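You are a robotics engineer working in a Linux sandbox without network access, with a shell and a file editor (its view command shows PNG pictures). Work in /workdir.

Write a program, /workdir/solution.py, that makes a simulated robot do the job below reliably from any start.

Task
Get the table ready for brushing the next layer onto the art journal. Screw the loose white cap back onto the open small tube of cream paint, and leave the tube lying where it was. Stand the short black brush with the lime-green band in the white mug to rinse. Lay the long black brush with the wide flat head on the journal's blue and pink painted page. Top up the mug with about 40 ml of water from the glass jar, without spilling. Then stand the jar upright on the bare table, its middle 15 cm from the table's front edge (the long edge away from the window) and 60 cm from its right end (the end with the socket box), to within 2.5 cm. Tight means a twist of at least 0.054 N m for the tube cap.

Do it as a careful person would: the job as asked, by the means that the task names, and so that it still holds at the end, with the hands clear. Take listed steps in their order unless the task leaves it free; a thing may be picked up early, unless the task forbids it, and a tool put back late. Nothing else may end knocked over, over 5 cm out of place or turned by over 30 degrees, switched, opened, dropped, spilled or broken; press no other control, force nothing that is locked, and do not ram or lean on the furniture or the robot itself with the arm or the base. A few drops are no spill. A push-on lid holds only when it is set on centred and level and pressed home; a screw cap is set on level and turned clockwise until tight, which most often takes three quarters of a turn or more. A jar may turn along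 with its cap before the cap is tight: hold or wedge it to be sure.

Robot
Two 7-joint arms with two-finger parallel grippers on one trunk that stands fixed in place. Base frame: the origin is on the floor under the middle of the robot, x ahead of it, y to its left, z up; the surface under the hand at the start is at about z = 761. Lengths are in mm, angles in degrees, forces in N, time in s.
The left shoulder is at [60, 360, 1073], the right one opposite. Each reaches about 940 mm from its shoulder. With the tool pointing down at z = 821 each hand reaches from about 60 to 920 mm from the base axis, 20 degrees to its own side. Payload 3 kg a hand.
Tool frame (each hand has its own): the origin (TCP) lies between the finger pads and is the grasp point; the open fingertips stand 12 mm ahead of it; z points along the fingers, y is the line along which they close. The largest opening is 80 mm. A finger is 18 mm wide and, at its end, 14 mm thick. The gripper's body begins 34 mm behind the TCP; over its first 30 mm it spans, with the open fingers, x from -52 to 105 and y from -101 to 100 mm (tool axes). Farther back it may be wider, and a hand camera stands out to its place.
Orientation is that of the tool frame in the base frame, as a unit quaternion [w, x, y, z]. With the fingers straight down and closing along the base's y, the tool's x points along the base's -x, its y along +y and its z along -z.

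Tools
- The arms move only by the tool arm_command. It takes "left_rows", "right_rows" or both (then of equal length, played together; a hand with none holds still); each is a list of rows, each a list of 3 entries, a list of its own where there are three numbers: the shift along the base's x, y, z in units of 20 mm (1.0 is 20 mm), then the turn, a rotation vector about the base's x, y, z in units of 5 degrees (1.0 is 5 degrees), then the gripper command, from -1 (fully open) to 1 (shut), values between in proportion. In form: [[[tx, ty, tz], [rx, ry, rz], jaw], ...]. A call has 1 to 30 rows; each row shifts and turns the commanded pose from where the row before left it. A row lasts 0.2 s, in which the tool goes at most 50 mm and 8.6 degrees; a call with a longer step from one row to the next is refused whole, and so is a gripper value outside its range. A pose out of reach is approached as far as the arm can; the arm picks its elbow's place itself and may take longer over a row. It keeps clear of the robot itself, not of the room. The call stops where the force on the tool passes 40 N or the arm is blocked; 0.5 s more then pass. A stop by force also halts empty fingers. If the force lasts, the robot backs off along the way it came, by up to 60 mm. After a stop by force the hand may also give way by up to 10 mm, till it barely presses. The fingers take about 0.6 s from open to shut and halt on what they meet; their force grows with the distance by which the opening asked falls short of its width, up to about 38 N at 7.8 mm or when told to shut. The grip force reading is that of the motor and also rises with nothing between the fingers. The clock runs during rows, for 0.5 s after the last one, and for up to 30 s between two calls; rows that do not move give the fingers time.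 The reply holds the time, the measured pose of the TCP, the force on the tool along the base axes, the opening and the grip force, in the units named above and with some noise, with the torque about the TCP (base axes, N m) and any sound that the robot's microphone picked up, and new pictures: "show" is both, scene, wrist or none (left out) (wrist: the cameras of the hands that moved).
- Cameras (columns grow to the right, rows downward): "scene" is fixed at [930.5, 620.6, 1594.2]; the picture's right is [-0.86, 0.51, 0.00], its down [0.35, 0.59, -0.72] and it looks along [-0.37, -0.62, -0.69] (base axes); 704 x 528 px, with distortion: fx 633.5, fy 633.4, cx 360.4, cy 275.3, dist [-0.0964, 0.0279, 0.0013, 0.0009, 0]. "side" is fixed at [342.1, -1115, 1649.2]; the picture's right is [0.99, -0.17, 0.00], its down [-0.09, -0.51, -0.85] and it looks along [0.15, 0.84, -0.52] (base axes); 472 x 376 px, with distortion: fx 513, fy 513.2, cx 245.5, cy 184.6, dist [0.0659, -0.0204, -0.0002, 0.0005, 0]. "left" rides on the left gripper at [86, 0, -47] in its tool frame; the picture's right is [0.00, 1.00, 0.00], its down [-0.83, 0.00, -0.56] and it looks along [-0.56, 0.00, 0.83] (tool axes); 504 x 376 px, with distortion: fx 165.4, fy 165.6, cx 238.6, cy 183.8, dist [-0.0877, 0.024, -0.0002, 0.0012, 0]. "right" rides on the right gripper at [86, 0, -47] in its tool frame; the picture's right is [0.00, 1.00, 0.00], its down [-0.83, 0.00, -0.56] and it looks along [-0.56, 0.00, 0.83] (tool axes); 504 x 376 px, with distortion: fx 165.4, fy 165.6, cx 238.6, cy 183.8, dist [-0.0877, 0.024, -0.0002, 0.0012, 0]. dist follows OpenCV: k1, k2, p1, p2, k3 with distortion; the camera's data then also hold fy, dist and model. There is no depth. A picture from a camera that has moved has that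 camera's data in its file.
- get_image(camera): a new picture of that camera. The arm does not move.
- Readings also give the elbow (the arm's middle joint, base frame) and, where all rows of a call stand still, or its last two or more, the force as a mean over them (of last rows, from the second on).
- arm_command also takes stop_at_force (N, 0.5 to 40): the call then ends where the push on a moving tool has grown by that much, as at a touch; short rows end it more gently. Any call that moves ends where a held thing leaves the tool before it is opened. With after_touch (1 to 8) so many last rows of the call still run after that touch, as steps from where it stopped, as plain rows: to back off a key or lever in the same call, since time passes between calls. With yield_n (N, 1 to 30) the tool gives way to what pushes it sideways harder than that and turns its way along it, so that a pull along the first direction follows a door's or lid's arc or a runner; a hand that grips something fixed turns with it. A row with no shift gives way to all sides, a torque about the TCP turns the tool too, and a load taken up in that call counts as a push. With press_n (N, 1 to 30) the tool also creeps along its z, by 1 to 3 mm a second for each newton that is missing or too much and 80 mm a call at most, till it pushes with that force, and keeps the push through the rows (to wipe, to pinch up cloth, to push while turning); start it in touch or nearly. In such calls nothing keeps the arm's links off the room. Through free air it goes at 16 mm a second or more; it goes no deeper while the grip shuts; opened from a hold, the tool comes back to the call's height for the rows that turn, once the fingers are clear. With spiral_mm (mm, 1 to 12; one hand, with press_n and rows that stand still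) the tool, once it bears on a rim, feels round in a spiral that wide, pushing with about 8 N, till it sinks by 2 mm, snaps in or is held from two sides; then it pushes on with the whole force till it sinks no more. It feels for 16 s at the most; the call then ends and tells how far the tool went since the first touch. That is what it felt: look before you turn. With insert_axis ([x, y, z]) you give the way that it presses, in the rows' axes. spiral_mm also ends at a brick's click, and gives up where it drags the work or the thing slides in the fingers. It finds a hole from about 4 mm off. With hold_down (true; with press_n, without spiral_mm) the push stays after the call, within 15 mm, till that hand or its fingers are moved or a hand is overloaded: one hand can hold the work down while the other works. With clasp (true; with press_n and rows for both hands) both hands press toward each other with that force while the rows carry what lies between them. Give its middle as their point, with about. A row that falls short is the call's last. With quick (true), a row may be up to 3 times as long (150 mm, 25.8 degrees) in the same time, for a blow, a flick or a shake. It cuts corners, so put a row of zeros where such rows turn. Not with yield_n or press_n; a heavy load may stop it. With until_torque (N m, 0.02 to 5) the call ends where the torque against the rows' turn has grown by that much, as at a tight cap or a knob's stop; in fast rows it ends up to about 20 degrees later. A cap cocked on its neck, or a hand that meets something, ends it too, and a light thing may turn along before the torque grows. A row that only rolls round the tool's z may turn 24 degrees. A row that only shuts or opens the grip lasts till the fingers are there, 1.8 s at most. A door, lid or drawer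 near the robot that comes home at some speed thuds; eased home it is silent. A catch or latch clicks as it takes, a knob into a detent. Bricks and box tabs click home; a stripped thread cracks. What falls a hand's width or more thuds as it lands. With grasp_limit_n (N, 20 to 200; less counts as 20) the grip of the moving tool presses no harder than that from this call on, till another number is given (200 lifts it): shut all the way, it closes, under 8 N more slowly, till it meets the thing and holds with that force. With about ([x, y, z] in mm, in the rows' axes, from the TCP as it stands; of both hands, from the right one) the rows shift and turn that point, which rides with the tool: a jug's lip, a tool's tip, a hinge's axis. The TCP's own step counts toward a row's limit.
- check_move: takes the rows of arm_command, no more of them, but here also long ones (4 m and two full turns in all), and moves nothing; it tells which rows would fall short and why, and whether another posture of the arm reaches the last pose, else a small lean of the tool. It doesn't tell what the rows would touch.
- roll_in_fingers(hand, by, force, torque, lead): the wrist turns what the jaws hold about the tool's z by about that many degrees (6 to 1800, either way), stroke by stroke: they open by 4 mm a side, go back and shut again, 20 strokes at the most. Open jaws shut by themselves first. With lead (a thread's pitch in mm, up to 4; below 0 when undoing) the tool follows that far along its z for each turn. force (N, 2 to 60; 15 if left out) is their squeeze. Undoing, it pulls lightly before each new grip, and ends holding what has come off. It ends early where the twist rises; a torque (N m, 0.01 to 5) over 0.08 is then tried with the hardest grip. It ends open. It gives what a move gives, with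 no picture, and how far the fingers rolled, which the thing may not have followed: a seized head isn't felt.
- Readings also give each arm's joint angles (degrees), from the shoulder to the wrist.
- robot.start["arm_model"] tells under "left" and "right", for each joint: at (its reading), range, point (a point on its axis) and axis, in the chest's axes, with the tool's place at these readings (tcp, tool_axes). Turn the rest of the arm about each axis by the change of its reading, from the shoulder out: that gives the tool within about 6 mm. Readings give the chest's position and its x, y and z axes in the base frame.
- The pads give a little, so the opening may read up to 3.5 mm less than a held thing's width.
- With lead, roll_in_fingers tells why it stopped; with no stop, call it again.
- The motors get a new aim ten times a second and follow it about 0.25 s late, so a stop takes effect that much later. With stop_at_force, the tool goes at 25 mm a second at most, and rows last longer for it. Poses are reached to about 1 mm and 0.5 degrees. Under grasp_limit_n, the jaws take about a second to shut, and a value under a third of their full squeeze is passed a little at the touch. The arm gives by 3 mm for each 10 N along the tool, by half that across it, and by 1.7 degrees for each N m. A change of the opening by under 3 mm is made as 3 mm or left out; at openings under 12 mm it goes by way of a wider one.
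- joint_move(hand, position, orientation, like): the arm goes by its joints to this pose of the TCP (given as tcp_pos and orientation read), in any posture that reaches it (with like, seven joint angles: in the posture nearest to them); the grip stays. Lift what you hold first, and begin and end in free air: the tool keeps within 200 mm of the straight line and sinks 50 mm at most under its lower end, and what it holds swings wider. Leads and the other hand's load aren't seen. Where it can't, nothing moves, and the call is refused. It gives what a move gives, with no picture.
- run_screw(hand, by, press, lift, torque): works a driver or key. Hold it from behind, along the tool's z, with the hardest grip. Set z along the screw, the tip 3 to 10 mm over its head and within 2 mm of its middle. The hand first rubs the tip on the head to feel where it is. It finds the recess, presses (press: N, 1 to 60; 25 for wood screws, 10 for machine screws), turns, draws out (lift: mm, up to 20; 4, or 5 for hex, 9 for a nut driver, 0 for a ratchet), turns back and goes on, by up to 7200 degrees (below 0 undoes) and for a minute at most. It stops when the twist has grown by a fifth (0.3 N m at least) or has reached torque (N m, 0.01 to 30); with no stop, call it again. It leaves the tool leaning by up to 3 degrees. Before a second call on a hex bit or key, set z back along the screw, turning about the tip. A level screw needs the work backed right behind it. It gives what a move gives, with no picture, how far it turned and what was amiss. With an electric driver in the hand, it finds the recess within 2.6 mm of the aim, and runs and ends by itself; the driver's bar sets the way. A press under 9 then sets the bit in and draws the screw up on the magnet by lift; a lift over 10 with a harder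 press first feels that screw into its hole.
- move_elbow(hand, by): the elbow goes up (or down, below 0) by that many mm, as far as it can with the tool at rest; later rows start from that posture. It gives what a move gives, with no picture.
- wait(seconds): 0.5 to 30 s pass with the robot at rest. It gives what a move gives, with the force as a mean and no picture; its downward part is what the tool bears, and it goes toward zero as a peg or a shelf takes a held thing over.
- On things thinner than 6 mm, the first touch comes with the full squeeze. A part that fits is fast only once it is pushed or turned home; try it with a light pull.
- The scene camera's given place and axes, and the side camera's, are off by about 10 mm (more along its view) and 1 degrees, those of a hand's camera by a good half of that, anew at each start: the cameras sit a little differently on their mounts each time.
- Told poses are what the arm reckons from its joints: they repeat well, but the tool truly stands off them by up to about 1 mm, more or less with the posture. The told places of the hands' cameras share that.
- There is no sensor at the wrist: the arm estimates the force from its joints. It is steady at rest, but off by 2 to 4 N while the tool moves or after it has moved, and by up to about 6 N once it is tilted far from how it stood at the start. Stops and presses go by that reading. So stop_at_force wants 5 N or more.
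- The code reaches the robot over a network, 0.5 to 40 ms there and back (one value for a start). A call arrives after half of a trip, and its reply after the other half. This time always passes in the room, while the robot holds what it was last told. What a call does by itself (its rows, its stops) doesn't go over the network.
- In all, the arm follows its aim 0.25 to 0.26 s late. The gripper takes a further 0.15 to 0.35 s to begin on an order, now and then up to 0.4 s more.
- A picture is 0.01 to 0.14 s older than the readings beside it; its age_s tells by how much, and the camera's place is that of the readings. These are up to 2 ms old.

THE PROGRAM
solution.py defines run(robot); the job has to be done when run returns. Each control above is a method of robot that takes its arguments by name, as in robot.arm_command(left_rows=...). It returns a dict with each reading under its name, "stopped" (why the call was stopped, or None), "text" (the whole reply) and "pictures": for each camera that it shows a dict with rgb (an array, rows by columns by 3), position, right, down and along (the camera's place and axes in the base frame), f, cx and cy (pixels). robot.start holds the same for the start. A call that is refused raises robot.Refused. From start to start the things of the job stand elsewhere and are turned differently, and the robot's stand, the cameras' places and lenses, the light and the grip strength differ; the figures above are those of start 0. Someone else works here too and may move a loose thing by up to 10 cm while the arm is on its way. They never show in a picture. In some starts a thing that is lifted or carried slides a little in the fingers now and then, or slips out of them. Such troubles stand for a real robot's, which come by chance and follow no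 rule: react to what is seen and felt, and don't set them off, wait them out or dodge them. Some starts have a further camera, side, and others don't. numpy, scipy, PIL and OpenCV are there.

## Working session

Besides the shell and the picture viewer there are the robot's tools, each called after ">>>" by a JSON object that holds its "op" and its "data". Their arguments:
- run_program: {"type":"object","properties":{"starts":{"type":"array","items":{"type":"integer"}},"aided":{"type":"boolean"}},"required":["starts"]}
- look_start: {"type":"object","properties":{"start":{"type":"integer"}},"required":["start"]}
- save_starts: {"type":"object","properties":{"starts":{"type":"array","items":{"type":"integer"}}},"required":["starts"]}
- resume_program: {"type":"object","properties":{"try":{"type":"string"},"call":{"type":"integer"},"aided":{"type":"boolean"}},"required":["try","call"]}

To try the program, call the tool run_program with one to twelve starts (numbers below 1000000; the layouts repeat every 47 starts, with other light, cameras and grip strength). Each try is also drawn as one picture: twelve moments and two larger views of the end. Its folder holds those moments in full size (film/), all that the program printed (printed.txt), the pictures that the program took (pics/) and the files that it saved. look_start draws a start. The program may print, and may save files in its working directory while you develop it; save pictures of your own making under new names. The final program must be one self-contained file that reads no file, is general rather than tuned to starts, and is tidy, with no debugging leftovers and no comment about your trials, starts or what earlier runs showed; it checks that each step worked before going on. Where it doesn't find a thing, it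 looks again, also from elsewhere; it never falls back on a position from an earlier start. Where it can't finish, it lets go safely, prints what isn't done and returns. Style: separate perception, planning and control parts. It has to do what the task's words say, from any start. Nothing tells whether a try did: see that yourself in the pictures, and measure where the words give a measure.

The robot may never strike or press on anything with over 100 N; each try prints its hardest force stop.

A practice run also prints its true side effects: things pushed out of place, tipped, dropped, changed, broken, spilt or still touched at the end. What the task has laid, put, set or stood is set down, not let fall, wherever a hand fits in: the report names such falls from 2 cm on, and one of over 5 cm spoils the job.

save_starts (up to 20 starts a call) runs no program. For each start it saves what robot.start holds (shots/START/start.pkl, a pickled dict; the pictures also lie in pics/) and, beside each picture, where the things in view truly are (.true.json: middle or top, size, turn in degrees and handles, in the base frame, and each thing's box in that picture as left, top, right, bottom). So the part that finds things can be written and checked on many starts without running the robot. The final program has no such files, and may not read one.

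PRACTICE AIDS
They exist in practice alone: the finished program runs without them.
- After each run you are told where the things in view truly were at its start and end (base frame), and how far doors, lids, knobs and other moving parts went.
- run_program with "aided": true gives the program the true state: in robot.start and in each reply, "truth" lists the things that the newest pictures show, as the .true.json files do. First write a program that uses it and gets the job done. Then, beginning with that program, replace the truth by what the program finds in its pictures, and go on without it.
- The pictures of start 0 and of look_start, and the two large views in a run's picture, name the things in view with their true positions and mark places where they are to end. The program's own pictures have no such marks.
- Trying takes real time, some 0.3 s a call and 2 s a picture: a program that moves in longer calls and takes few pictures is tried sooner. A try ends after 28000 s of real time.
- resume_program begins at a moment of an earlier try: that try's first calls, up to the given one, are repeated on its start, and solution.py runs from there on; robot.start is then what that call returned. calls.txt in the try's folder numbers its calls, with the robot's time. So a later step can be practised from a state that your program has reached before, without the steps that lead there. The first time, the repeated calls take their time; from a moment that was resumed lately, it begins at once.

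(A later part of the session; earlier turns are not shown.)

```bash
cd /workdir && sed -n 1,420p src/p3_planning.py
```

```text
# ======================================================================================
# Planning
# ======================================================================================

TRAVEL_HEIGHT = 330.0
FINGER_TIP, FINGER_HALF_WIDTH, FINGER_THICKNESS = 12.0, 9.0, 14.0
CAP_GRIP_HEIGHT, TUBE_GRIP_HEIGHT, TUBE_GRIP_AHEAD = 13.5, 14.5, 18.0
NECK_IN_HAND = np.array([TUBE_GRIP_AHEAD - TUBE_LENGTH / 2, 0.0, 1.2])
CAPPING_YAW = 100.0
CAPPING_AXES = tool_axes(CAPPING_YAW)
LEANING_TILT, LEANING = 20.0, {"back": 40.0, "least": 70.0}
POURING_TILTS = {"brim": 38.0, "flowing": 62.0, "peak": 84.0}
ELBOW_SWING = np.array([-0.7, 0, 1, 0, -0.8, 0, 0])
PEERING_HEIGHT = 55.0
WEIR_RATE, WEIR_HOLDS_BACK = 0.00206, 7.5
JAR_GRIP_HEIGHT, JAR_NECK_GRIP_HEIGHT, JAR_LIFTS = 84.0, 124.5, (34.0, 115.0)


def box_points(low, high, spacing):
    axes = [np.linspace(a, b, int(np.ceil((b - a) / spacing)) + 1) for a, b in zip(low, high)]
    points = np.stack(combinations(*axes), -1)
    return points[((points == low) | (points == high)).any(1)]


HAND_BODY = np.vstack([box_points([-24, -102, -100], [24, 102, -34], 24),
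                       box_points([-52, -22, -85], [-26, 22, -34], 26),
                       box_points([62, -24, -95], [106, 24, -34], 24)]
                      + [ring(52, z, 12) for z in (-110, -140, -170)])
ARM_BALL = np.vstack([ring(62, 0, 12), ring(44, -44, 8), [[0, 0, -62]]])
JAR_SHELL = np.vstack([ring(JAR_RADIUS, z, 16) for z in (0, 24, 48, 72, 96)]
                      + [ring(JAR_NECK, z, 16) for z in (112, JAR_HEIGHT)])


def finger_points(opening):
    inner = opening / 2
    one = np.vstack([box_points([-FINGER_HALF_WIDTH, inner, -8], [FINGER_HALF_WIDTH, inner + FINGER_THICKNESS, FINGER_TIP], 10),
                     box_points([-10, inner, -34], [10, inner + 26, -20], 20)])
    return np.vstack([one, one * [1, -1, 1]])


POURING_HAND = np.vstack([HAND_BODY, finger_points(2 * JAR_RADIUS)])


class Arm:
    """Kinematics of one arm, for many postures at once."""

    def __init__(self, model, chest, side):
        self.side = side
        self.rest = np.radians(model["at"])
        self.low, self.high = np.radians(model["range"]).T
        self.points = carried(chest, np.array(model["point"]))
        self.axes = unit(model["axis"]) @ chest[:3, :3].T
        self.tool = chest @ pose(model["tcp"], Rotation.from_matrix(np.transpose(model["tool_axes"])).as_matrix())
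        self.cross = np.array([np.cross(np.eye(3), axis) for axis in self.axes])
        self.shoulder = self.points[0]

    def forward(self, q):
        """The tool's pose and each joint's point and axis."""
        axes, origin = np.tile(np.eye(3), (len(q), 1, 1)), np.zeros((len(q), 3))
        joints, spins = [], []
        for angle, point, axis, cross in zip((q - self.rest).T[..., None, None], self.points, self.axes, self.cross):
            joints.append(axes @ point + origin)
            spins.append(axes @ axis)
            axes = axes @ (np.eye(3) + np.sin(angle) * cross + (1 - np.cos(angle)) * (cross @ cross))
            origin = joints[-1] - axes @ point
        return pose(origin, axes) @ self.tool, np.stack(joints, 1), np.stack(spins, 1)

    def approach(self, q, goal, rounds):
        """Least joint motion towards the goal, as the robot makes it; joint limits are not applied."""
        lever = 200.0
        for remaining in range(rounds, -1, -1):
            tool, joints, spins = self.forward(q)
            shift, spin = difference(tool, goal)
            error = np.hstack([shift, lever * np.radians(spin)])
            if not remaining:
                return q, np.linalg.norm(error, axis=1), joints
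            rates = np.concatenate([np.cross(spins, tool[:, None, :3, 3] - joints), lever * spins], 2)
            damping = np.eye(6) * (25 + 0.02 * (error ** 2).sum(1))[:, None, None]
            step = (rates @ np.linalg.solve(np.swapaxes(rates, 1, 2) @ rates + damping, error[..., None]))[..., 0]
            q = q + step * np.minimum(1, 0.4 / np.abs(step).max(1).clip(1e-9))[:, None]

    def postures(self, goals, swivels=0.0, twists=0.0):
        """One posture for each goal, found from an elbow swung sideways by the swivel and a twisted forearm."""
        q = np.tile([0.0, 40, 0, 95, 0, 50, 0], (len(goals), 1))
        q[:, 0], q[:, 4] = yaw_of(goals[:, :3, 3] - self.shoulder), twists
        q = np.radians(q + np.multiply.outer(swivels, ELBOW_SWING))
        facing = np.swapaxes(self.forward(q)[0][:, :3, :3], 1, 2) @ goals[:, :3, :3]
        q[:, 6] = np.arctan2(facing[:, 1, 0] - facing[:, 0, 1], facing[:, 0, 0] + facing[:, 1, 1])
        q, error, _ = self.approach(q, goals, 22)
        middle = (self.low + self.high) / 2
        return middle + np.radians(wrap(np.degrees(q - middle))), error

    def strain(self, q, joints):
        """Cost of nearing a joint limit, full stretch, full fold or the trunk; infinite beyond them."""
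        room, elbow = np.degrees(np.minimum(q - self.low, self.high - q)), np.degrees(q[:, 3])
        room[:, 3] = np.minimum(elbow - 30, room[:, 3] - 6)
        inward = (200 - joints[:, 3, 1] * np.sign(self.shoulder[1])).clip(0)
        cost = ((1 - room / 15).clip(0) ** 2).sum(1) * 4 + ((elbow - 143).clip(0) / 10) ** 2 + (inward / 100) ** 2
        return np.where(room.min(1) < 2, np.inf, cost)

    def reaches(self, goals):
        """Whether upper arm and forearm are long enough for these tool poses."""
        elbow, wrist = self.points[3], self.points[5]
        x, y, z = carried(np.linalg.inv(self.tool), wrist[None])[0]
        shoulder = np.einsum("...i,...ij->...j", self.shoulder - goals[..., :3, 3], goals[..., :3, :3])
        needed = np.hypot(np.hypot(shoulder[..., 0], shoulder[..., 1]) - np.hypot(x, y), shoulder[..., 2] - z)
        return needed < np.linalg.norm(elbow - self.shoulder) + np.linalg.norm(wrist - elbow) - 1.5


class Relief:
    """Heights of all that stands on the table, grown sideways and upwards by ever wider margins."""
    GRID = Grid(160, 1120, -720, 720, 2.0)
    MARGINS = ((4.0, 2.0), (8.0, 5.0), (16.0, 10.0))
    CLUTTER_DOUBT = 8.0

    def __init__(self, scene, without=()):
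        self.xy = self.GRID.points(0)[..., :2]
        self.height = np.zeros(self.GRID.shape, np.float32)
        for name, spot in scene.things.items():
            if name not in without:
                self.add_thing(name, spot)
        if scene.standing_brush is not None and "short brush" not in without:
            foot, top = scene.standing_brush - UP * TABLE
            self.add_rod((foot + top) / 2 + UP * 6, top + UP * 6, 8)
        clutter = 0 * self.height if scene.clutter is None else scene.clutter[CLUTTER_GRID.cells(self.xy)]
        certain = np.maximum(self.height, clutter - self.CLUTTER_DOUBT)
        self.height = np.maximum(self.height, clutter)
        self.grown = [self.grow(certain, 0, 0)] + [self.grow(self.height, *margin) for margin in self.MARGINS]

    def add_thing(self, name, spot):
        if name == "page":
            self.lift(on_page(spot, self.xy, -3), PAGE_HEIGHT)
        elif name == "mug":
            self.add_rod(spot.point(MUG_HEIGHT), spot.point(MUG_HEIGHT), MUG_RADIUS)
            self.add_rod(spot.point(MUG_HEIGHT - 8), spot.point(MUG_HEIGHT - 14, MUG_HANDLE - 8), 9)
        elif name == "jar":
            self.add_rod(spot.point(JAR_HEIGHT), spot.point(JAR_HEIGHT), JAR_RADIUS)
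        elif name == "cap":
            self.add_rod(spot.point(CAP_HEIGHT), spot.point(CAP_HEIGHT), CAP_RADIUS)
        elif name == "tube":
            self.add_rod(spot.point(15, 20 - TUBE_LENGTH / 2), spot.point(38, TUBE_LENGTH / 2 - 15), 22)
        else:
            half, radius = BRUSH_LENGTH[name] / 2, BRUSH_RADIUS[name]
            self.add_rod(spot.point(2 * radius + 1, -half), spot.point(2 * radius + 1, half), radius + 1)

    def add_rod(self, a, b, radius):
        span, offset = (b - a)[:2], self.xy - a[:2]
        share = (offset @ span / max(span @ span, 1e-9)).clip(0, 1)
        self.lift(np.linalg.norm(offset - share[..., None] * span, axis=-1) <= radius, a[2] + share * (b[2] - a[2]))

    def lift(self, where, height):
        self.height = np.maximum(self.height, np.where(where, height, 0)).astype(np.float32)

    def grow(self, height, sideways, upwards):
        size = 2 * int(sideways / self.GRID.step) + 1
        grown = cv2.dilate(height, cv2.getStructuringElement(cv2.MORPH_ELLIPSE, (size, size)))
        return np.where(grown > 0, grown + upwards + TABLE, -np.inf)

    def risk(self, points, costs, floor):
        """For each set of points, the cost of the narrowest margin that it enters."""
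        cells, z = self.GRID.cells(points), points[..., 2]
        risk = np.where((z < TABLE + floor).any(-1), np.inf, 0.0)
        for grown, cost in zip(self.grown, costs):
            risk = np.maximum(risk, np.where((z < grown[cells]).any(-1), cost, 0.0))
        return risk

    def hand_risk(self, poses, opening):
        return (self.risk(carried(poses, HAND_BODY), (np.inf, 8, 3, 0.8), 9)
                + self.risk(carried(poses, finger_points(opening)), (np.inf, 1.5, 0.5, 0), 0))

    def load_risk(self, poses, load):
        return self.risk(carried(poses, load), (np.inf, 1, 0.3, 0), -3)

    def arm_risk(self, joints):
        elbow, wrist, flange = joints[:, 3], joints[:, 4], joints[:, 6]
        balls = np.stack([flange, wrist] + [wrist + (elbow - wrist) * share for share in (0.2, 0.4, 0.7, 1.0)], 1)
        return self.risk((balls[:, :, None] + ARM_BALL).reshape(len(joints), -1, 3), (np.inf, np.inf, np.inf, 2), 10)

    def is_free(self, points):
        return np.isinf(self.grown[-1][self.GRID.cells(points)]).all(-1)


@dataclass
class Options:
    """Many routes of one shape for one arm: named tool poses in order, and what each route costs."""
    arm: Arm
    poses: dict
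    cost: np.ndarray
    opening: float
    tightest: str
    load: np.ndarray = None
    loaded: tuple = ()
    notes: dict = field(default_factory=dict)
    twists: tuple = (0.0,)
    drifts: tuple = ()

    def subset(self, chosen):
        return replace(self, poses=entries(self.poses, chosen), cost=self.cost[chosen], notes=entries(self.notes, chosen),
                       load=None if self.load is None else self.load[chosen])

    def risk(self, relief, poses, names):
        risk = relief.hand_risk(poses, self.opening)
        return risk + relief.load_risk(poses, self.load) if set(names) <= set(self.loaded) else risk

    def screened(self, relief):
        """The routes whose named poses are near enough and clear, cheapest first."""
        options = self.subset(np.all([self.arm.reaches(p) for p in self.poses.values()], 0) & np.isfinite(self.cost))
        risk = np.zeros(len(options.cost))
        for name in sorted(self.poses, key=lambda name: name != self.tightest):
            risk = np.maximum(risk, options.risk(relief, options.poses[name], [name]))
            options, risk = options.subset(np.isfinite(risk)), risk[np.isfinite(risk)]
        return options.subset(np.argsort(options.cost + risk, kind="stable"))

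    def traced(self, relief, q, names):
        """Follows the named poses from the postures q; gives the postures at each and the worst cost on the way."""
        postures, worst = {names[0]: q}, np.zeros(len(q))
        for a, b in zip(names, names[1:]):
            shift, spin = difference(self.poses[a], self.poses[b])
            steps = int(max(np.linalg.norm(shift, axis=1).max() / 30, np.linalg.norm(spin, axis=1).max() / 10)) + 1
            for share in np.arange(1, steps + 1) / steps:
                goals = between(self.poses[a], self.poses[b], share)
                q, error, joints = self.arm.approach(q, goals, 4)
                cost = self.arm.strain(q, joints) + relief.arm_risk(joints) + self.risk(relief, goals, [a, b])
                worst = np.maximum(worst, np.where(error > 2, np.inf, cost))
            postures[b] = q
        return postures, worst

    def cost_if_drifting(self, relief, q):
        """The worst cost, up to a bound, should the elbow stand swung aside by the drifts from the postures q."""
        names, worst = list(self.poses), np.zeros(len(q))
        for drift in self.drifts:
            swung = self.arm.approach(q + np.radians(drift * ELBOW_SWING), self.poses[names[0]], 4)[0]
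            worst = np.maximum(worst, self.traced(relief, swung, names)[1])
        return worst.clip(None, 5)


@dataclass
class Route:
    """One chosen route, with the arm's posture at each named pose."""
    side: str
    poses: dict
    postures: dict
    cost: float
    opening: float
    notes: dict


def entries(table, index):
    return {name: column[index] for name, column in table.items()}


def feasible_routes(options, relief, posture=None, batches=4, size=60):
    """Traces the most promising options. With a posture the routes begin in it, else in the best of several."""
    options, routes = options.screened(relief), []
    names = list(options.poses)
    pivot = 0 if posture is not None else names.index(options.tightest)
    if posture is None and len(options.cost):
        options = options.subset(np.arange(min(len(options.cost), 1500)))
        options = options.subset(options.arm.postures(options.poses[options.tightest], np.zeros(len(options.cost)))[1] < 12)
    for first in range(0, min(len(options.cost), batches * size), size):
        if routes and min(route.cost for route in routes) < options.cost[first] + 1:
            break
        index = np.arange(first, min(first + size, len(options.cost)))
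        if posture is None:
            index, swivels, twists = combinations(index, [-70.0, -35.0, 0.0, 35.0, 70.0], options.twists)
            q, error = options.arm.postures(options.poses[options.tightest][index], swivels, twists)
            usable = (error < 0.5) & np.isfinite(options.arm.strain(q, options.arm.forward(q)[1]))
            index, q = index[usable], q[usable]
        else:
            q = np.tile(posture, (len(index), 1))
        if not len(index):
            continue
        batch = options.subset(index)
        earlier, cost_before = batch.traced(relief, q, names[pivot::-1])
        later, cost_after = batch.traced(relief, q, names[pivot:])
        cost = np.maximum(cost_before, cost_after)
        usable = np.isfinite(cost)
        if usable.any():
            cost[usable] = np.maximum(cost[usable], batch.subset(usable).cost_if_drifting(relief, earlier[names[0]][usable]))
        cost += batch.cost
        routes += [Route(options.arm.side, entries(batch.poses, i), entries(earlier | later, i), cost[i], options.opening,
                         entries(batch.notes, i))
                   for i in np.flatnonzero(usable)]
    return sorted(routes, key=lambda route: route.cost)


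def eased_steps(path, shift, spin):
    """Poses along straight lines through the path, at most this far apart, with a gentle start and end."""
    poses = []
    for a, b in zip(path, path[1:]):
        length = max(np.linalg.norm(part) / most for part, most in zip(difference(a, b), (shift, spin)))
        pace = np.ones(int(length) + 1 + 2 * (length > 2))
        pace[[0, -1]] = 0.5
        poses += [between(a, b, share) for share in np.cumsum(pace) / pace.sum()]
    return poses


def parking_pose(arm):
    outward = np.sign(arm.shoulder[1])
    return pose(arm.shoulder * [1, 1, 0] + [290, 170 * outward, TABLE + TRAVEL_HEIGHT + 20], tool_axes(20 * outward))


def overhead(arm, poses, height):
    """Easy poses at the given height, from which the hand can come down to these poses."""
    offset = poses[..., :3, 3] - arm.shoulder
    distance = np.linalg.norm(offset[..., :2], axis=-1, keepdims=True)
    position = arm.shoulder + offset * distance.clip(330, 700) / distance
    position[..., 2] = height
    fingers = poses[..., :3, 2]
    lean = np.degrees(np.arccos((-fingers[..., 2]).clip(-1, 1)))
    return pose(position, turn(unit(np.cross(UP, fingers)), 0.4 * lean) @ poses[..., :3, :3])


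def descent(arm, final, approach):
    """The poses by which a hand comes from travel height to a final pose."""
    above = shifted(approach, UP * 90)
    return {"entry": overhead(arm, above, TABLE + TRAVEL_HEIGHT), "above": above, "near": approach, "final": final}


def cheapest(route_lists):
    return min(itertools.chain(*route_lists), key=lambda route: route.cost, default=None)


def with_sequel(routes, kind_of, sequel):
    """The route that is cheapest together with the one that the sequel, a planner, finds to follow it."""
    best, tried = None, set()
    for route in sorted(routes, key=lambda route: route.cost):
        if kind_of(route) in tried:
            continue
        if len(tried) > (12 if best else 40) or best and route.cost + 1 > best.cost:
            break
        tried.add(kind_of(route))
        following = sequel(route)
        if following and (best is None or route.cost + following.cost < best.cost):
            best = replace(route, cost=route.cost + following.cost)
    return best


def posture_kind(route, stage):
    return route.side, *np.degrees(route.postures[stage]) // 20


def waiting_pose(scene):
    """Where the right hand waits with the cap, low over the bare table."""
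    return pose([scene.jar_goal.x + 25, -190, TABLE + 55], tool_axes(40))


def neck_viewpoints(neck):
    """Tool poses from which the camera sees the upright neck past the held cap."""
    axes = tool_axes(CAPPING_YAW + np.array([-60.0, 55, 0]))
    return pose(neck - axes @ [30.0, 0, 34], axes)


def plan_cap_grip(arm, scene):
    yaw, = combinations(np.arange(-120.0, 181, 15))
    grips = pose(scene.things["cap"].point(TABLE + CAP_GRIP_HEIGHT), tool_axes(yaw))
    poses = descent(arm, grips, shifted(grips, UP * 45))
    neck = np.array([scene.jar_goal.x + 60, 60, TABLE + 200])
    later = {"waiting": waiting_pose(scene)} | {f"view {i}": stop for i, stop in enumerate(neck_viewpoints(neck))}
    poses |= {"lifted": poses["near"]} | {name: np.tile(stop, (len(yaw), 1, 1)) for name, stop in later.items()}
    return cheapest([feasible_routes(Options(arm, poses, np.abs(yaw - 20) / 180, 56, "final"), Relief(scene, ["cap"]))])


def tube_grip(scene, tube):
    return pose(tube.point(TABLE + TUBE_GRIP_HEIGHT, TUBE_GRIP_AHEAD), tool_axes(tube.yaw, TUBE_SLOPE))


def tube_transfer(level, other, round_about):
    """Two poses between a hold of the level tube and another hold of it, and the cost of that way round."""
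    yaw = yaw_of(level[:, :3, 1]) - 90
    way = wrap(yaw_of(other[:, :3, 1]) - 90 - yaw)
    way = way - 360 * np.sign(way) * round_about
    pitch = np.degrees(np.arccos((-other[:, 2, 2]).clip(-1, 1)))
    turned, tipped = (pose((level + share * (other - level))[:, :3, 3] * [1, 1, 0] + UP * height[:, None], tool_axes(yaw + share * way, lean))
                      for share, lean, height in ((0.45, TUBE_SLOPE, level[:, 2, 3] + 15), (0.8, pitch / 2, other[:, 2, 3])))
    return turned, tipped, np.where(np.abs(way) < 300, np.abs(way) / 180, np.inf)


def tube_options(arm, poses, cost, held):
    """Routes with the tube; held is the tool's pose as seen from the plain grip of tube_grip."""
    held = np.broadcast_to(held, (len(cost), 4, 4))
    crimp = carried(np.linalg.inv(held), np.array([[TUBE_GRIP_AHEAD + TUBE_LENGTH / 2, y, 0] for y in (-26, 0, 26)]))
    return Options(arm, poses, cost, 66, "final", crimp, ("lifted", "turned", "tipped", "shown"), {"held": held})


def plan_tube_grip(arm, scene):
    """Takes the tube and holds it neck up over the bare table, the fingers towards the other arm."""
    x, y, height, yaw, round_about = combinations([60.0, 20, 100], [0.0, 60, 120], [150.0, 175, 200], [-90.0, -75, -105], [0, 1])
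    shown = pose(np.stack([scene.jar_goal.x + x, y, TABLE + height], -1), tool_axes(yaw, 90))
    grips = np.tile(tube_grip(scene, scene.things["tube"]), (len(x), 1, 1))
    near = shifted(grips, UP * 55)
    turned, tipped, cost = tube_transfer(near, shown, round_about)
    poses = descent(arm, grips, near) | {"lifted": near, "turned": turned, "tipped": tipped, "shown": shown}
    cost = cost + np.abs(x - 60) / 80 + np.abs(y - 40) / 150 + (height - 150) / 60 + np.abs(yaw + 90) / 30
    return cheapest([feasible_routes(tube_options(arm, poses, cost, np.eye(4)), Relief(scene, ["tube"]))])


def plan_tube_return(arm, scene, start, posture, held, home):
    starts, finals = np.tile(start @ np.linalg.inv(held), (2, 1, 1)), np.tile(tube_grip(scene, home), (2, 1, 1))
    near = shifted(finals, UP * 55)
    turned, tipped, cost = tube_transfer(near, starts, np.arange(2))
    poses = {"start": starts, "tipped": tipped, "turned": turned, "near": near, "final": finals}
    options = tube_options(arm, {name: plain @ held for name, plain in poses.items()}, cost, held)
    return cheapest([feasible_routes(options, Relief(scene, ["tube"]), posture)])


def plan_tube_shift(arms, scene, home):
    """Takes a strayed tube in any way that lets the hand lay it back at its home."""
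    lean, roll = combinations([0.0, 18, -18, 33, -33], [0.0, 180])
    held = pose(-UP * np.abs(lean)[:, None] / 10, turn([0, 1, 0], lean) @ turn(UP, roll))
    grips, relief, routes = tube_grip(scene, scene.things["tube"]) @ held, Relief(scene, ["tube"]), []
    for arm in arms.values():
        poses = descent(arm, grips, shifted(grips, UP * 55)) | {"lifted": shifted(grips, UP * 55)}
        routes += feasible_routes(tube_options(arm, poses, np.abs(lean) / 20, held), relief)
    return with_sequel(routes, lambda route: posture_kind(route, "lifted"),
                       lambda route: plan_tube_return(arms[route.side], scene, route.poses["lifted"], route.postures["lifted"],
                                                      route.notes["held"], home))


def brush_grip(scene, name, shape):
```

```bash
cd /workdir && cat src/p4_control.py
```

```text
# ======================================================================================
# Control
# ======================================================================================

SURVEY_HEIGHT = 245.0
SURVEY = {"left": [(410, 250, 0, -20, 0), (560, 110, -45, -12, 0), (650, 350, -20, -12, 0), (740, 110, 35, -10, 0),
                   (800, 200, 20, 25, 180)],
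          "right": [(400, -190, 0, -22, 0), (400, -450, -80, -10, 0), (640, -330, -20, -12, 0), (570, -70, 45, -12, 0),
                    (760, -90, 70, -5, 0), (800, -260, 0, 25, 180)]}
SECOND_SURVEY = {"left": [(380, 420, -30, -15, 0), (400, 60, -20, -25, 0), (620, 230, 40, -20, 0), (760, 300, -40, 0, 0),
                          (790, 50, -15, 20, 180)],
                 "right": [(380, -330, 30, -15, 0), (520, -520, -20, -20, 0), (560, -200, -30, -20, 0), (740, -420, 40, 0, 0),
                           (800, -130, 15, 20, 180)]}
ATTEMPTS, TRIES = 10, 5
GENTLE_GRIP, FULL_GRIP = 20, 200
POUR_TOLERANCE = 11.0


class Mishap(Exception):
    """Something went otherwise than planned; the step may be tried again."""


class Refusal(Mishap):
    """The robot did not accept a call, and nothing has moved."""


@dataclass
class Load:
    """What a hand holds: its name, its width, where it sits in the hand and whether it has slid far from there."""
    name: str
    width: float
    held: np.ndarray = None
    slid: bool = False


class Hand:
    """One arm with its gripper and camera."""

    def __init__(self, robot, readings, side):
        self.robot, self.readings, self.side = robot, readings, side
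        chest = pose(readings["chest position"], np.transpose(readings["chest axes"]))
        self.arm = Arm(readings["arm_model"][side], chest, side)
        self.jaw = -1.0
        self.load = None
        self.parked = False

    def reading(self, name):
        return np.asarray(self.readings[f"{self.side}_{name}"], float)

    @property
    def pose(self):
        return pose(self.reading("tcp_pos"), Rotation.from_quat(np.roll(self.reading("orientation"), -1)).as_matrix())

    @property
    def posture(self):
        return np.radians(self.reading("joint angles"))

    @property
    def width(self):
        return float(self.reading("grip_width"))

    def call(self, control, **arguments):
        try:
            reply = getattr(self.robot, control)(**arguments)
        except self.robot.Refused as refusal:
            raise Refusal(f"{control} was refused: {refusal}") from refusal
        self.readings.update(reply)
        if "left the tool" in (reply.get("stopped") or ""):
            self.readings.update(self.robot.wait(seconds=1.5))
            self.check_load()
            raise Mishap(reply["stopped"])
        self.check_load()
        return reply

    def check_load(self):
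        """Notices a load that has left the fingers, or that they have caught again where it is narrower."""
        load = self.load
        if load and self.width < 0.6 * load.width - 1:
            self.load = None
            raise Mishap(f"the {load.name} slipped out of the fingers")
        if load and self.width < load.width - 6:
            self.load = replace(load, width=self.width, slid=True)
            raise Mishap(f"the {load.name} slid in the fingers")

    def command(self, rows, **options):
        return self.call("arm_command", **{f"{self.side}_rows": rows}, **options)["stopped"]

    def stay(self, count, **options):
        return self.command([[[0, 0, 0], [0, 0, 0], self.jaw]] * count, **options)

    def rows_through(self, poses):
        poses = np.array([self.pose, *poses])
        return [[(shift / 20).tolist(), (spin / 5).tolist(), self.jaw] for shift, spin in zip(*difference(poses[:-1], poses[1:]))]

    def can_play(self, poses):
        return "every row is in reach" in self.call("check_move", **{f"{self.side}_rows": self.rows_through(poses)})["text"]

    def play(self, poses, **options):
        """Goes through the poses, one in each row; gives the reason if it was stopped."""
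        self.parked, rows = False, self.rows_through(poses)
        for first in range(0, len(rows), 30):
            stopped = self.command(rows[first:first + 30], **options)
            if stopped:
                return stopped
        return None

    def glide(self, *goals, shift=45.0, spin=8.0):
        """Goes along straight lines through the goals, by at most this shift and spin in a row."""
        stopped = self.play(eased_steps([self.pose, *goals], shift, spin))
        miss, twist = map(np.linalg.norm, difference(self.pose, goals[-1]))
        if stopped or miss > 12 or twist > 5:
            raise Mishap(stopped or f"the {self.side} hand fell short of its goal")

    def feel(self, goal, slow, force=6.0):
        """Goes to the goal, slowly for the last part, and stops at a touch. Gives the distance that was left."""
        shift = difference(self.pose, goal)[0]
        stages = [(shifted(goal, -unit(shift) * slow), 5.0)] if np.linalg.norm(shift) > slow + 3 else []
        for stage, step in stages + [(goal, 1.5)]:
            if self.play(eased_steps([self.pose, stage], step, 2.0), stop_at_force=force):
                break
        return float(difference(self.pose, goal)[0] @ unit(shift))

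    def move_joints(self, goal, posture=None):
        self.parked = False
        posture = self.arm.postures(goal[None])[0][0] if posture is None else posture
        stopped = self.call("joint_move", hand=self.side, position=goal[:3, 3].tolist(), like=np.degrees(posture).tolist(),
                            orientation=np.roll(Rotation.from_matrix(goal[:3, :3]).as_quat(), 1).tolist())["stopped"]
        if stopped:
            raise Mishap(stopped)

    def swing(self, goal, posture=None):
        """Goes by the joints to a pose at travel height; where there is no direct way, by the parking pose."""
        try:
            self.move_joints(goal, posture)
        except Refusal:
            self.move_joints(parking_pose(self.arm))
            self.move_joints(goal, posture)

    def open(self, width):
        self.load, self.jaw = None, float(np.clip(1 - width / 40, -1, 1))
        self.stay(3)

    def shut(self, limit=GENTLE_GRIP):
        self.jaw = 1.0
        if self.stay(3, grasp_limit_n=limit):
            self.stay(3)

    def rise(self):
        """Goes up clear of all things, straight or else away from the shoulder, then to travel height."""
        for slant in (0.0, 0.4):
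            here = self.pose
            if here[2, 3] < TABLE + TRAVEL_HEIGHT - 20:
                outward = heading(yaw_of(here[:3, 3] - self.arm.shoulder))
                clear = shifted(here, (UP + slant * outward) * max(0.0, TABLE + 220 - here[2, 3]))
                self.play(eased_steps([here, clear, overhead(self.arm, clear, TABLE + TRAVEL_HEIGHT)], 45.0, 8.0))
            if self.pose[2, 3] > TABLE + TRAVEL_HEIGHT - 60:
                return
        raise Mishap(f"the {self.side} hand could not rise")

    def park(self):
        if not self.parked:
            self.rise()
            self.swing(parking_pose(self.arm))
            self.parked = True

    def picture(self, pause):
        self.call("wait", seconds=pause)
        return self.robot.get_image(camera=self.side)["pictures"][self.side]


class Job:
    """The steps of the task. Each checks its result, and can be begun anew after a mishap."""

    def __init__(self, robot):
        readings = dict(robot.start)
        self.hands = {side: Hand(robot, readings, side) for side in SIDES}
        self.arms = {side: hand.arm for side, hand in self.hands.items()}
        self.scene = Scene()
        self.sight = Sight(self.scene)
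        self.tube_home = None
        self.first_volume = None

    def persist(self, step):
        """Tries a step until it is done; after a mishap all is put down and the table is surveyed again."""
        for attempt in range(ATTEMPTS):
            try:
                if attempt or not self.scene.things:
                    self.put_all_down()
                    self.survey()
                step()
                return True
            except Mishap as mishap:
                print(f"trouble: {mishap}")
        return False

    def finish(self):
        """Leaves both hands empty and clear of the table."""
        for _ in range(TRIES):
            try:
                self.put_all_down()
                for hand in self.hands.values():
                    hand.park()
                return
            except Mishap as mishap:
                print(f"trouble: {mishap}")

    def put_all_down(self):
        ways = {"cap": self.put_cap_down, "tube": self.put_tube_home, "jar": self.put_jar_at_goal,
                "short brush": self.lay_brush_aside, "long brush": self.lay_brush_aside}
        for hand in (self.hands["right"], self.hands["left"]):
            if hand.load:
                ways[hand.load.name](hand)

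    # ---- looking and getting there

    def look(self, hand, pause=0.5):
        picture = hand.picture(pause)
        view = self.sight.view(hand.side, picture, hand.pose, hand.width)
        if hand.load and hand.load.name in BRUSH_LENGTH:
            view.blank(carried(hand.pose, brush_hull(hand.load.name, hand.load.held)))
        return view

    def survey(self):
        views = []
        for tour in (SURVEY, SECOND_SURVEY):
            for side, stops in tour.items():
                views += self.look_around(self.hands[side], stops)
            missing = self.sight.take_in(views)
            if not missing:
                return
        raise Mishap("not found: " + ", ".join(missing))

    def look_around(self, hand, stops):
        self.make_way_for(hand)
        views = []
        for x, y, yaw, pitch, roll in stops:
            goal = pose([x, y, TABLE + SURVEY_HEIGHT], tool_axes(yaw, pitch, roll))
            if not views or roll:
                hand.rise()
                hand.swing(overhead(hand.arm, goal, TABLE + TRAVEL_HEIGHT))
            if not views:
                hand.open(80)
            hand.glide(goal)
            views.append(self.look(hand))
        return views

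    def make_way_for(self, hand):
        for other in self.hands.values():
            if other is not hand and not other.load:
                other.park()

    def enter(self, route, name):
        """Brings the route's hand to the first pose of the route, in the planned posture."""
        if route is None:
            raise Mishap(f"there is no safe way for the {name}")
        hand = self.hands[route.side]
        self.make_way_for(hand)
        hand.rise()
        hand.swing(route.poses["entry"], route.postures["entry"])
        return hand

    def close_in(self, name, plan):
        """Comes down to just over a thing, looking on the way; plans anew if something has been moved.

        Gives the hand, the route and the shift and turn by which the thing was found off its planned place.
        """
        for _ in range(TRIES):
            planned, route = dict(self.scene.things), plan()
            hand, views = self.enter(route, name), []
            if not hand.load:
                hand.open(route.opening)
            for stage in [stage for stage in ("entry", "above", "near") if stage in route.poses]:
                if views:
                    hand.glide(route.poses[stage])
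                views.append(self.look(hand))
                if not self.sight.follow(name, views) and stage != "entry":
                    raise Mishap(f"the {name} is no longer where it was")
                if any(spot.differs(planned[other]) for other, spot in self.scene.things.items()):
                    break
            else:
                return hand, route, displacement(name, planned[name], self.scene.things[name])
        raise Mishap(f"the {name} could not be approached")

    def fetch(self, name, plan, least, most):
        """Takes a round thing or the tube, checks its width and lifts it; gives the hand and its route."""
        hand, route, correction = self.close_in(name, plan)
        near, final, lifted = (correction @ route.poses[stage] for stage in ("near", "final", "lifted"))
        hand.glide(near, between(near, final, 0.2), shift=15.0)
        if hand.feel(final, slow=6) > 3:
            hand.glide(near, shift=15.0)
            raise Mishap(f"the fingers met something on the way to the {name}")
        hand.shut()
        width = hand.width
        if not least < width < most:
            hand.open(route.opening)
            hand.glide(near, shift=15.0)
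            raise Mishap(f"the fingers closed to {width:.0f} mm on the {name}")
        if name == "jar":
            hand.shut(FULL_GRIP)
        spot, hand.load = self.scene.things.pop(name), Load(name, width, route.notes.get("held"))
        if name == "tube" and self.tube_home is None:
            self.tube_home = spot
        hand.glide(lifted, shift=10.0)
        return hand, route

    def confirm(self, name, hand, expected, reach, views):
        """Checks that a thing that has been let go is seen where it should be."""
        self.scene.things[name] = expected
        if not self.sight.follow(name, views) or self.scene.things[name].distance(expected) > reach:
            raise Mishap(f"the {name} is not where it was put")

    # ---- the cap

    def cap_tube(self):
        scene, turner, holder = self.scene, self.hands["right"], self.hands["left"]
        if scene.capped:
            if scene.things["tube"].differs(self.tube_home, 12, 10):
                self.shift_tube_home()
            return
        if self.tube_home is not None and plan_tube_grip(holder.arm, scene) is None:
            self.shift_tube_home()
        _, route = self.fetch("cap", lambda: plan_cap_grip(turner.arm, scene), 30, 38)
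        turner.glide(route.poses["waiting"], shift=25.0)
        _, route = self.fetch("tube", lambda: plan_tube_grip(holder.arm, scene), 30, 46)
        turner.check_load()
        holder.glide(*(route.poses[stage] for stage in ("turned", "tipped", "shown")), shift=20.0, spin=5.0)
        self.set_cap_on_neck(turner, holder)
        self.screw_on(turner, holder)
        self.put_tube_home(holder)

    def set_cap_on_neck(self, turner, holder):
        """Looks at the neck from three sides and lowers the cap onto it."""
        guess = carried(holder.pose, NECK_IN_HAND[None])[0]
        stops, views = neck_viewpoints(guess), []
        turner.glide(shifted(turner.pose, UP * (stops[0, 2, 3] + 25 - turner.pose[2, 3])), shifted(stops[0], UP * 25), shift=30.0)
        for stop in stops:
            turner.glide(stop)
            views.append(self.look(turner))
        holder.check_load()
        neck = find_neck(views, guess)
        if neck is None:
            raise Mishap("the tube's neck cannot be made out")
        touching = pose(neck + UP * (CAP_GRIP_HEIGHT - 1.5), CAPPING_AXES)
        turner.glide(shifted(touching, UP * 16), shifted(touching, UP * 7), shift=12.0)
        gap = turner.feel(shifted(touching, -UP * 12), slow=19)
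        print("  dbg cap", np.round(neck - guess, 1), round(gap, 1))
        turner.stay(5, press_n=6)

    def screw_on(self, turner, holder):
        cap, height, turner.load = turner.load, turner.pose[2, 3], None
        reply = turner.call("roll_in_fingers", hand=turner.side, by=720, force=20, torque=CAP_TORQUE, lead=CAP_LEAD)
        print("  dbg roll", reply["fingers rolled"], round(height - turner.pose[2, 3], 1), reply["stopped"])
        if "torque" not in (reply["stopped"] or "") or reply["fingers rolled"] < 250:
            turner.call("roll_in_fingers", hand=turner.side, by=-720, force=20, lead=-CAP_LEAD)
            turner.shut()
            turner.load = cap
            turner.glide(shifted(turner.pose, UP * 30), shift=5.0)
            raise Mishap("the cap did not run down its thread")
        self.scene.capped = True
        turner.open(70)
        turner.glide(shifted(turner.pose, UP * 40))
        holder.check_load()

    def put_cap_down(self, hand):
        waiting = waiting_pose(self.scene)
        height = max(hand.pose[2, 3] + 30, waiting[2, 3])
        hand.glide(shifted(hand.pose, UP * 30), shifted(waiting, UP * (height - waiting[2, 3])), waiting, shift=25.0)
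        hand.feel(shifted(waiting, UP * (TABLE + CAP_GRIP_HEIGHT - waiting[2, 3])), slow=10)
        hand.open(56)
        hand.glide(waiting)

    def shift_tube_home(self):
        self.put_tube_home(self.fetch("tube", lambda: plan_tube_shift(self.arms, self.scene, self.tube_home), 30, 46)[0])

    def put_tube_home(self, hand):
        self.make_way_for(hand)
        route = plan_tube_return(hand.arm, self.scene, hand.pose, hand.posture, hand.load.held, self.tube_home)
        if route is None:
            raise Mishap("there is no safe way to lay the tube down")
        hand.glide(*(route.poses[stage] for stage in ("tipped", "turned", "near")), shift=20.0, spin=5.0)
        hand.feel(shifted(route.poses["final"], -UP * 2), slow=16)
        hand.open(66)
        hand.glide(route.poses["near"], shift=20.0)
        hand.glide(shifted(route.poses["near"], UP * 60))
        self.confirm("tube", hand, self.tube_home, 12, [self.look(hand)])

    # ---- the brushes

    def fetch_brush(self, name, plan):
        """Takes a lying brush. A slanting pinch may only turn it towards the fingers; then it is pinched again."""
        for _ in range(TRIES):
            hand, route, _ = self.close_in(name, plan)
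            (grip,), (held,), (to_journal,) = brush_grip(self.scene, name, route.notes["shape"][None])
            self.reach_beside_brush(hand, grip, to_journal)
            height = hand.pose[2, 3]
            hand.shut()
            print("  dbg", name, route.side, route.notes["shape"], "w", hand.width, "rise", round(hand.pose[2, 3] - height, 1))
            if 2.5 < hand.width < 20 and hand.pose[2, 3] - height < 1.5:
                hand.load = Load(name, hand.width, held)
                del self.scene.things[name]
                hand.glide(shifted(hand.pose, UP * 40), shift=12.0)
                return hand
            hand.open(route.opening)
            hand.glide(route.poses["near"], route.poses["above"], shift=20.0)
            self.sight.follow(name, [self.look(hand)])
        raise Mishap(f"the fingers did not get hold of the {name}")

    @staticmethod
    def reach_beside_brush(hand, grip, to_journal):
        """Lowers the fingertips till they touch; close to the journal, they feel for the gap beside it."""
        for remaining in range(TRIES if to_journal.any() else 0, -1, -1):
            hand.glide(shifted(grip, UP * 22), shifted(grip, UP * 16), shift=12.0)
            gap = hand.feel(shifted(grip, -UP * 4), slow=20, force=5.0) - 4
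            print("  dbg gap", round(gap, 1), to_journal.round(1))
            if gap < 3 or not remaining:
                return
            grip = shifted(grip, to_journal * (-1.3 if gap > 7 else 0.9))
            hand.glide(shifted(hand.pose, UP * 10))

    def lay_brush(self, hand, route, correction):
        name = hand.load.name
        near, final = correction @ route.poses["near"], correction @ route.poses["final"]
        hand.glide(near)
        hand.feel(final, slow=14)
        hand.open(route.opening)
        hand.glide(near, shift=20.0)
        hand.glide(shifted(near, UP * 80))
        laid = correction @ frame_of(Spot(*route.notes["middle"][:2], route.notes["yaw"]))
        self.confirm(name, hand, Spot(*laid[:2, 3], yaw_of(laid[:3, 0])), 30, [self.look(hand)])

    def lay_brush_aside(self, hand):
        route = plan_laying_aside(hand.arm, self.scene, hand.load.name, hand.load.held)
        self.enter(route, hand.load.name).glide(route.poses["above"])
        self.lay_brush(hand, route, np.eye(4))

    def stand_short_brush(self):
        scene = self.scene
        if scene.standing_brush is not None:
            return
        sides = rate_leaning_sides(self.arms, scene)
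        if plan_short_brush_grip(self.arms, scene, sides) is None:
            self.lay_brush_aside(self.fetch_brush("short brush", lambda: plan_any_brush_grip(self.arms, scene, "short brush")))
        hand = self.fetch_brush("short brush", lambda: plan_short_brush_grip(self.arms, scene, sides))
        _, route, correction = self.close_in("mug", lambda: plan_standing(hand.arm, scene, hand.load.held, sides))
        near, final, clear, away, aside = (correction @ route.poses[stage] for stage in ("near", "final", "clear", "away", "aside"))
        hand.glide(near)
        gap = hand.feel(final, slow=8)
        print("  dbg stand", route.notes["azimuth"], route.notes["lean"], round(gap, 1), hand.width)
        if gap > 15:
            hand.glide(near, shift=15.0)
            raise Mishap("the short brush did not go down into the mug")
        hand.open(route.opening)
        hand.glide(clear, shift=8.0)
        views = [self.look(hand)]
        hand.glide(away, aside)
        scene.standing_brush = find_standing_brush(views + [self.look(hand)], scene.things["mug"], 0.48)
        if scene.standing_brush is None:
            raise Mishap("the short brush is not seen in the mug")

    def lay_long_brush(self):
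        scene = self.scene
        hand = self.fetch_brush("long brush", lambda: plan_long_brush_grip(self.arms, scene))
        _, route, correction = self.close_in("page", lambda: plan_laying_on_page(hand.arm, scene, hand.load.held))
        self.lay_brush(hand, route, correction)
        route = plan_head_touch(self.arms, scene)
        if route:
            hand = self.enter(route, "long brush")
            hand.open(0)
            hand.glide(route.poses["above"], route.poses["near"])
            print("  dbg touch", round(hand.feel(route.poses["final"], slow=20, force=5.0), 1))
            hand.glide(route.poses["above"], shift=20.0)
            self.confirm("long brush", hand, scene.things["long brush"], 25, [self.look(hand)])

    # ---- the water

    def pour_and_set_jar(self):
        """Pours and stands the jar in its place, then looks how much has run out; pours again if it was too little."""
        scene, lag, volume = self.scene, 0.0, self.water_in_jar()
        self.first_volume = self.first_volume or volume
        for _ in range(TRIES):
            owed = POUR_ML - (self.first_volume - volume)
            print("  dbg owed", round(owed, 1), round(volume, 1), round(lag, 1))
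            if owed < POUR_TOLERANCE:
                if scene.things["jar"].distance(scene.jar_goal) > 12:
                    self.move_jar_to_goal()
                return
            tilts = pouring_tilts(volume, owed)
            self.pour(tilts + lag)
            before, volume = volume, self.water_in_jar()
            lag += 0.6 * tilt_shortfall(before, tilts, before - volume)
        raise Mishap("too little water has run out")

    def water_in_jar(self):
        """How much the standing jar holds, from pictures taken straight down into it."""
        hand, route, correction = self.close_in("jar", lambda: plan_look_into_jar(self.arms, self.scene))
        levels = []
        for step in (10, 5, 0):
            hand.glide(shifted(correction @ route.poses["final"], UP * step))
            view = self.look(hand, 1.0)
            levels.append(water_level(view, fitted([view], "jar", self.scene.things["jar"], None)[0]))
        hand.glide(route.poses["above"])
        print("  dbg levels", np.round(np.array(levels, float), 1))
        if levels.count(None) > 1:
            raise Mishap("the water in the jar cannot be made out")
        return jar_volume(0.0, np.median([level for level in levels if level]))

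    def move_jar_to_goal(self):
        self.put_jar_at_goal(self.fetch("jar", lambda: plan_jar_fetching(self.arms, self.scene), 55, 68)[0])

    def pour(self, tilts):
        scene = self.scene
        if plan_pouring(self.arms, scene) is None:
            self.move_jar_to_goal()
        hand, route = self.fetch("jar", lambda: plan_pouring(self.arms, scene), 64, 76)
        mug = scene.things["mug"]
        self.check_mug(hand, mug)
        beside = displacement("mug", mug, scene.things["mug"]) @ route.poses["beside"]
        hand.glide(beside, shift=18.0, spin=4.0)
        try:
            self.tip_jar(hand, route, mug, tilts)
        finally:
            if hand.load:
                hand.glide(beside, shift=18.0, spin=4.0)
        self.put_jar_at_goal(hand)

    def check_mug(self, hand, planned_mug):
        view = self.look(hand)
        hand.load.held = find_held_jar(view, hand.load.held)
        if not self.sight.follow("mug", [view]) or self.scene.things["mug"].distance(planned_mug) > 20:
            raise Mishap("the mug has been moved")

    def tip_jar(self, hand, route, planned_mug, tilts):
        """Tips the jar to just short of its brim, checks the mug, the grip and the reach once more, and pours briskly."""
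        def holding(tilts, **where):
            return tipped_jar(self.scene, route.notes["direction"], np.array(tilts), hand.load.held, route.notes["aside"], **where)

        hand.glide(holding(LEANING_TILT, **LEANING), shift=12.0, spin=3.0)
        self.check_mug(hand, planned_mug)
        try:
            hand.glide(*holding(np.linspace(LEANING_TILT, tilts[0], 3)[1:]), shift=10.0, spin=2.5)
            hand.load.held = find_held_jar(self.look(hand), hand.load.held)
            print("  dbg pour", hand.side, hand.reading("grip_force"), (hand.load.held - route.notes["held"])[:3, 3].round(1))
            if not hand.can_play(holding(tilts[1:])) or hand.play(holding(tilts[1:])):
                raise Mishap("the arm could not make the pour")
        finally:
            if hand.load:
                hand.glide(*holding(np.linspace(tilts[0], LEANING_TILT, 3)[:2]), holding(LEANING_TILT, **LEANING), shift=12.0, spin=4.0)

    def put_jar_at_goal(self, hand):
        """Carries the jar to its place; if it has slid or there is no safe way, stands it down where it is."""
        scene = self.scene
        route = not hand.load.slid and plan_jar_setting(hand.arm, scene, hand.pose, hand.posture, hand.load.held, scene.jar_goal)
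        if not route:
            self.stand_jar(hand, shifted(hand.pose, UP * (TABLE + JAR_GRIP_HEIGHT - hand.pose[2, 3])))
            raise Mishap("the jar had to be stood down on the way")
        hand.glide(*(route.poses[stage] for stage in ("level", "midway", "above")), shift=20.0, spin=4.0)
        final = route.poses["final"] @ np.linalg.inv(hand.load.held) @ find_held_jar(self.look(hand), hand.load.held)
        hand.glide(shifted(final, UP * 20), shift=12.0, spin=4.0)
        self.stand_jar(hand, final)
        views = [self.look(hand)]
        hand.glide(route.poses["away"])
        self.confirm("jar", hand, scene.jar_goal, 12, views + [self.look(hand)])

    @staticmethod
    def stand_jar(hand, final):
        """Lowers the jar till it touches, making sure of an early touch with more force, and lets it go."""
        if hand.feel(shifted(final, -UP * 8), slow=18, force=5.0) > 14:
            hand.feel(shifted(final, -UP * 8), slow=18, force=8.0)
        hand.open(80)
        hand.glide(backed_off(hand.pose), shift=12.0)


def run(robot):
    job = Job(robot)
    steps = {"screw the cap onto the tube": job.cap_tube,
             "stand the short brush in the mug": job.stand_short_brush,
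             "lay the long brush on the page": job.lay_long_brush,
             "top up the mug and stand the jar in its place": job.pour_and_set_jar}
    undone = list(itertools.dropwhile(lambda task: job.persist(steps[task]), steps))
    job.finish()
    print("not done: " + "; ".join(undone) if undone else "all done")
```

```bash
cd /workdir && cat tmp/t39.py; cat tmp/t24.py | head -50; cat tmp/ed.py; cat dev/hooks.py; sed -n 420,741p src/p3_planning.py | head -0
```

```text
exec(open('/workdir/tmp/t24.py').read().split("if __name__")[0])
sc=scene_of('31_11'); arm=arms['left']; home=sc.things['tube']; sc.things.pop('cap')
r=plan_tube_grip(arm,sc); print(r.cost,{k:np.degrees(v).round() for k,v in r.postures.items()})
sc.things.pop('tube')
last=calls('31_11')[-1][3]; P_=pose(last['left_tcp_pos'],Rotation.from_quat(np.roll(last['left_orientation'],-1)).as_matrix()); q=np.radians(last['left_joint angles']); print(last['left_joint angles'])
held=np.eye(4)
starts,finals=np.tile(P_,(2,1,1)),np.tile(tube_grip(sc,home),(2,1,1)); near=shifted(finals,UP*55)
turned,tipped,cost=tube_transfer(near,starts,np.arange(2)); poses={"start":starts,"tipped":tipped,"turned":turned,"near":near,"final":finals}
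o=tube_options(arm,poses,cost,held); R=Relief(sc,['tube']); print(cost,len(o.screened(R).cost)); qq=np.tile(q,(2,1)); seq=list(poses)
for a,b in zip(seq,seq[1:]):
    p,w=o.traced(R,qq,[a,b]); qq=p[b]; print(b,w.round(1),np.degrees(qq[0]).round())
import sys; sys.path.insert(0,'/workdir/dev')
from pv import *
import pv, builtins
warnings.simplefilter('ignore')
st=pickle.load(open('/workdir/shots/0/start.pkl','rb'))
chest=pose(st['chest position'],np.transpose(st['chest axes']))
arms={s:Arm(st['arm_model'][s],chest,s) for s in SIDES}
def scene_of(r):
    f=f'/workdir/tmp/scene_{r}.pkl'
    if os.path.exists(f): return pickle.load(open(f,'rb'))
    S=Set(r); sc=Scene(); si=Sight(sc); pv.print=lambda *a:None
    si.take_in([si.view(l['side'],l['pic'],l['pose'],l['width']) for l in S.L[:11]]); pickle.dump(sc,open(f,'wb')); return sc
if __name__=='__main__':
  for r in sys.argv[1:]:
    sc=scene_of(r); route=plan_pouring(arms,sc); side=route.side; arm=arms[side]
    print(r,side,route.cost,{k:np.degrees(v).round() for k,v in route.postures.items() if k in('lifted','beside','peak')})
    for c,n,k,rr in calls(r)[56:]:
        if n=='arm_command': print('   ',c,rr[side+'_tcp_pos'],rr[side+'_joint angles'],[x for x in rr['text'].split('\n') if 'reach' in x]); last=rr
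    sc.things.pop('jar'); P=pose(last[side+'_tcp_pos'],Rotation.from_quat(np.roll(last[side+'_orientation'],-1)).as_matrix())
    for q in (route.postures['beside'],np.radians(last[side+'_joint angles'])):
        s=plan_jar_setting(arm,sc,P,q,route.notes['held'],sc.jar_goal); print(s and s.cost)
import sys
def sub(f,a,b,count=1):
    s=open(f).read()
    assert s.count(a)>=1,('missing',a[:70])
    assert count!=1 or s.count(a)==1,('ambiguous',a[:70])
    open(f,'w').write(s.replace(a,b))
def block(f,start,end,new):
    s=open(f).read(); assert s.count(start)==1,('start',start,s.count(start)); i=s.index(start); j=s.index(end,i+1) if end else len(s)
    open(f,'w').write(s[:i]+new+s[j:])
G,V,P,C=['/workdir/src/'+n for n in('p1_geometry.py','p2_perception.py','p3_planning.py','p4_control.py')]


# ---- development hooks
import pickle,sys,time,traceback
TRUTH={}; SHOTS=[]; JOB=[]; NCALL=[0]; LOG=[]
WATCH=('small cream paint tube','lime-banded brush','wide flat brush','rinsing mug','water jar','art journal','cap')
class Spy:
    def __init__(s,robot):
        s.r=robot; s.start=robot.start; s.Refused=robot.Refused; s.note(robot.start)
    def note(s,r):
        for t in r.get('truth') or []:
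            n=t['name']
            if n=='tube cap': n='cap' if 33<max(t['size'])<40 and min(t['size'])>17 and sorted(t['size'])[1]>33 else 'othercap'
            o=TRUTH.get(n)
            if o and n in WATCH and JOB and np.linalg.norm(np.subtract(o['centre'],t['centre']))>12:
                d=[np.round(h.pose[:3,3]-o['centre']) for h in JOB[0].hands.values()]
                if all(np.linalg.norm(x)>30 or h.jaw<1 for x,h in zip(d,JOB[0].hands.values())) and all(h.jaw<1 for h in JOB[0].hands.values()): print('  MOVED',n,o['centre'],o['yaw'],'->',t['centre'],t['yaw'],'call',NCALL[0],'hands',*d)
            TRUTH[n]=t
    def __getattr__(s,n):
        f=getattr(s.r,n)
        def g(**k):
            NCALL[0]+=1; r=f(**k); s.note(r)
            LOG.append((NCALL[0],n,k,{a:b for a,b in r.items() if a not in('pictures',)}))
            for l in r['text'].split('\n'):
                if any(w in l for w in('sound','hear','thud','click','crack')): print('  SOUND',NCALL[0],l[:150])
            if r.get('stopped') and 'stop_at_force' not in k: print('  STOP',NCALL[0],n,r['stopped'])
            if n=='get_image':
                fr=sys._getframe(); names=[]
                while fr: names.append(fr.f_code.co_name); fr=fr.f_back
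                names=[x for x in names if x not in('g','picture','look','<listcomp>','<lambda>')]
                h=JOB[0].hands.get(k['camera'])
                SHOTS.append(dict(call=NCALL[0],side=k['camera'],pic=r['pictures'][k['camera']],truth=r.get('truth'),where=names[:names.index('run')][::-1] if 'run' in names else names,
                    poses={a:b.pose for a,b in JOB[0].hands.items()},pose=h.pose if h else None,width=h.width if h else None,t=JOB[0].hands['left'].readings['t'],things=dict((a,(b.x,b.y,b.yaw)) for a,b in JOB[0].scene.things.items())))
            return r
        return g
_init=Job.__init__
def _i(self,robot): _init(self,robot); JOB.append(self)
Job.__init__=_i
_run=run
def run(robot):
    t0=time.process_time()
    try: _run(Spy(robot))
    except Exception: traceback.print_exc(limit=-3,file=sys.stdout)
    finally:
        pickle.dump(SHOTS,open('looks.pkl','wb')); pickle.dump(LOG,open('log.pkl','wb')); print('cpu',round(time.process_time()-t0))
import builtins
def print(*a,**k):
    with open('dbg.txt','a') as f: builtins.print(NCALL[0],*a,file=f)
    if not (a and 'dbg' in str(a[0])) or 'owed' in str(a[0]) or 'moved' in str(a[0]): builtins.print(*a,**k)
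```

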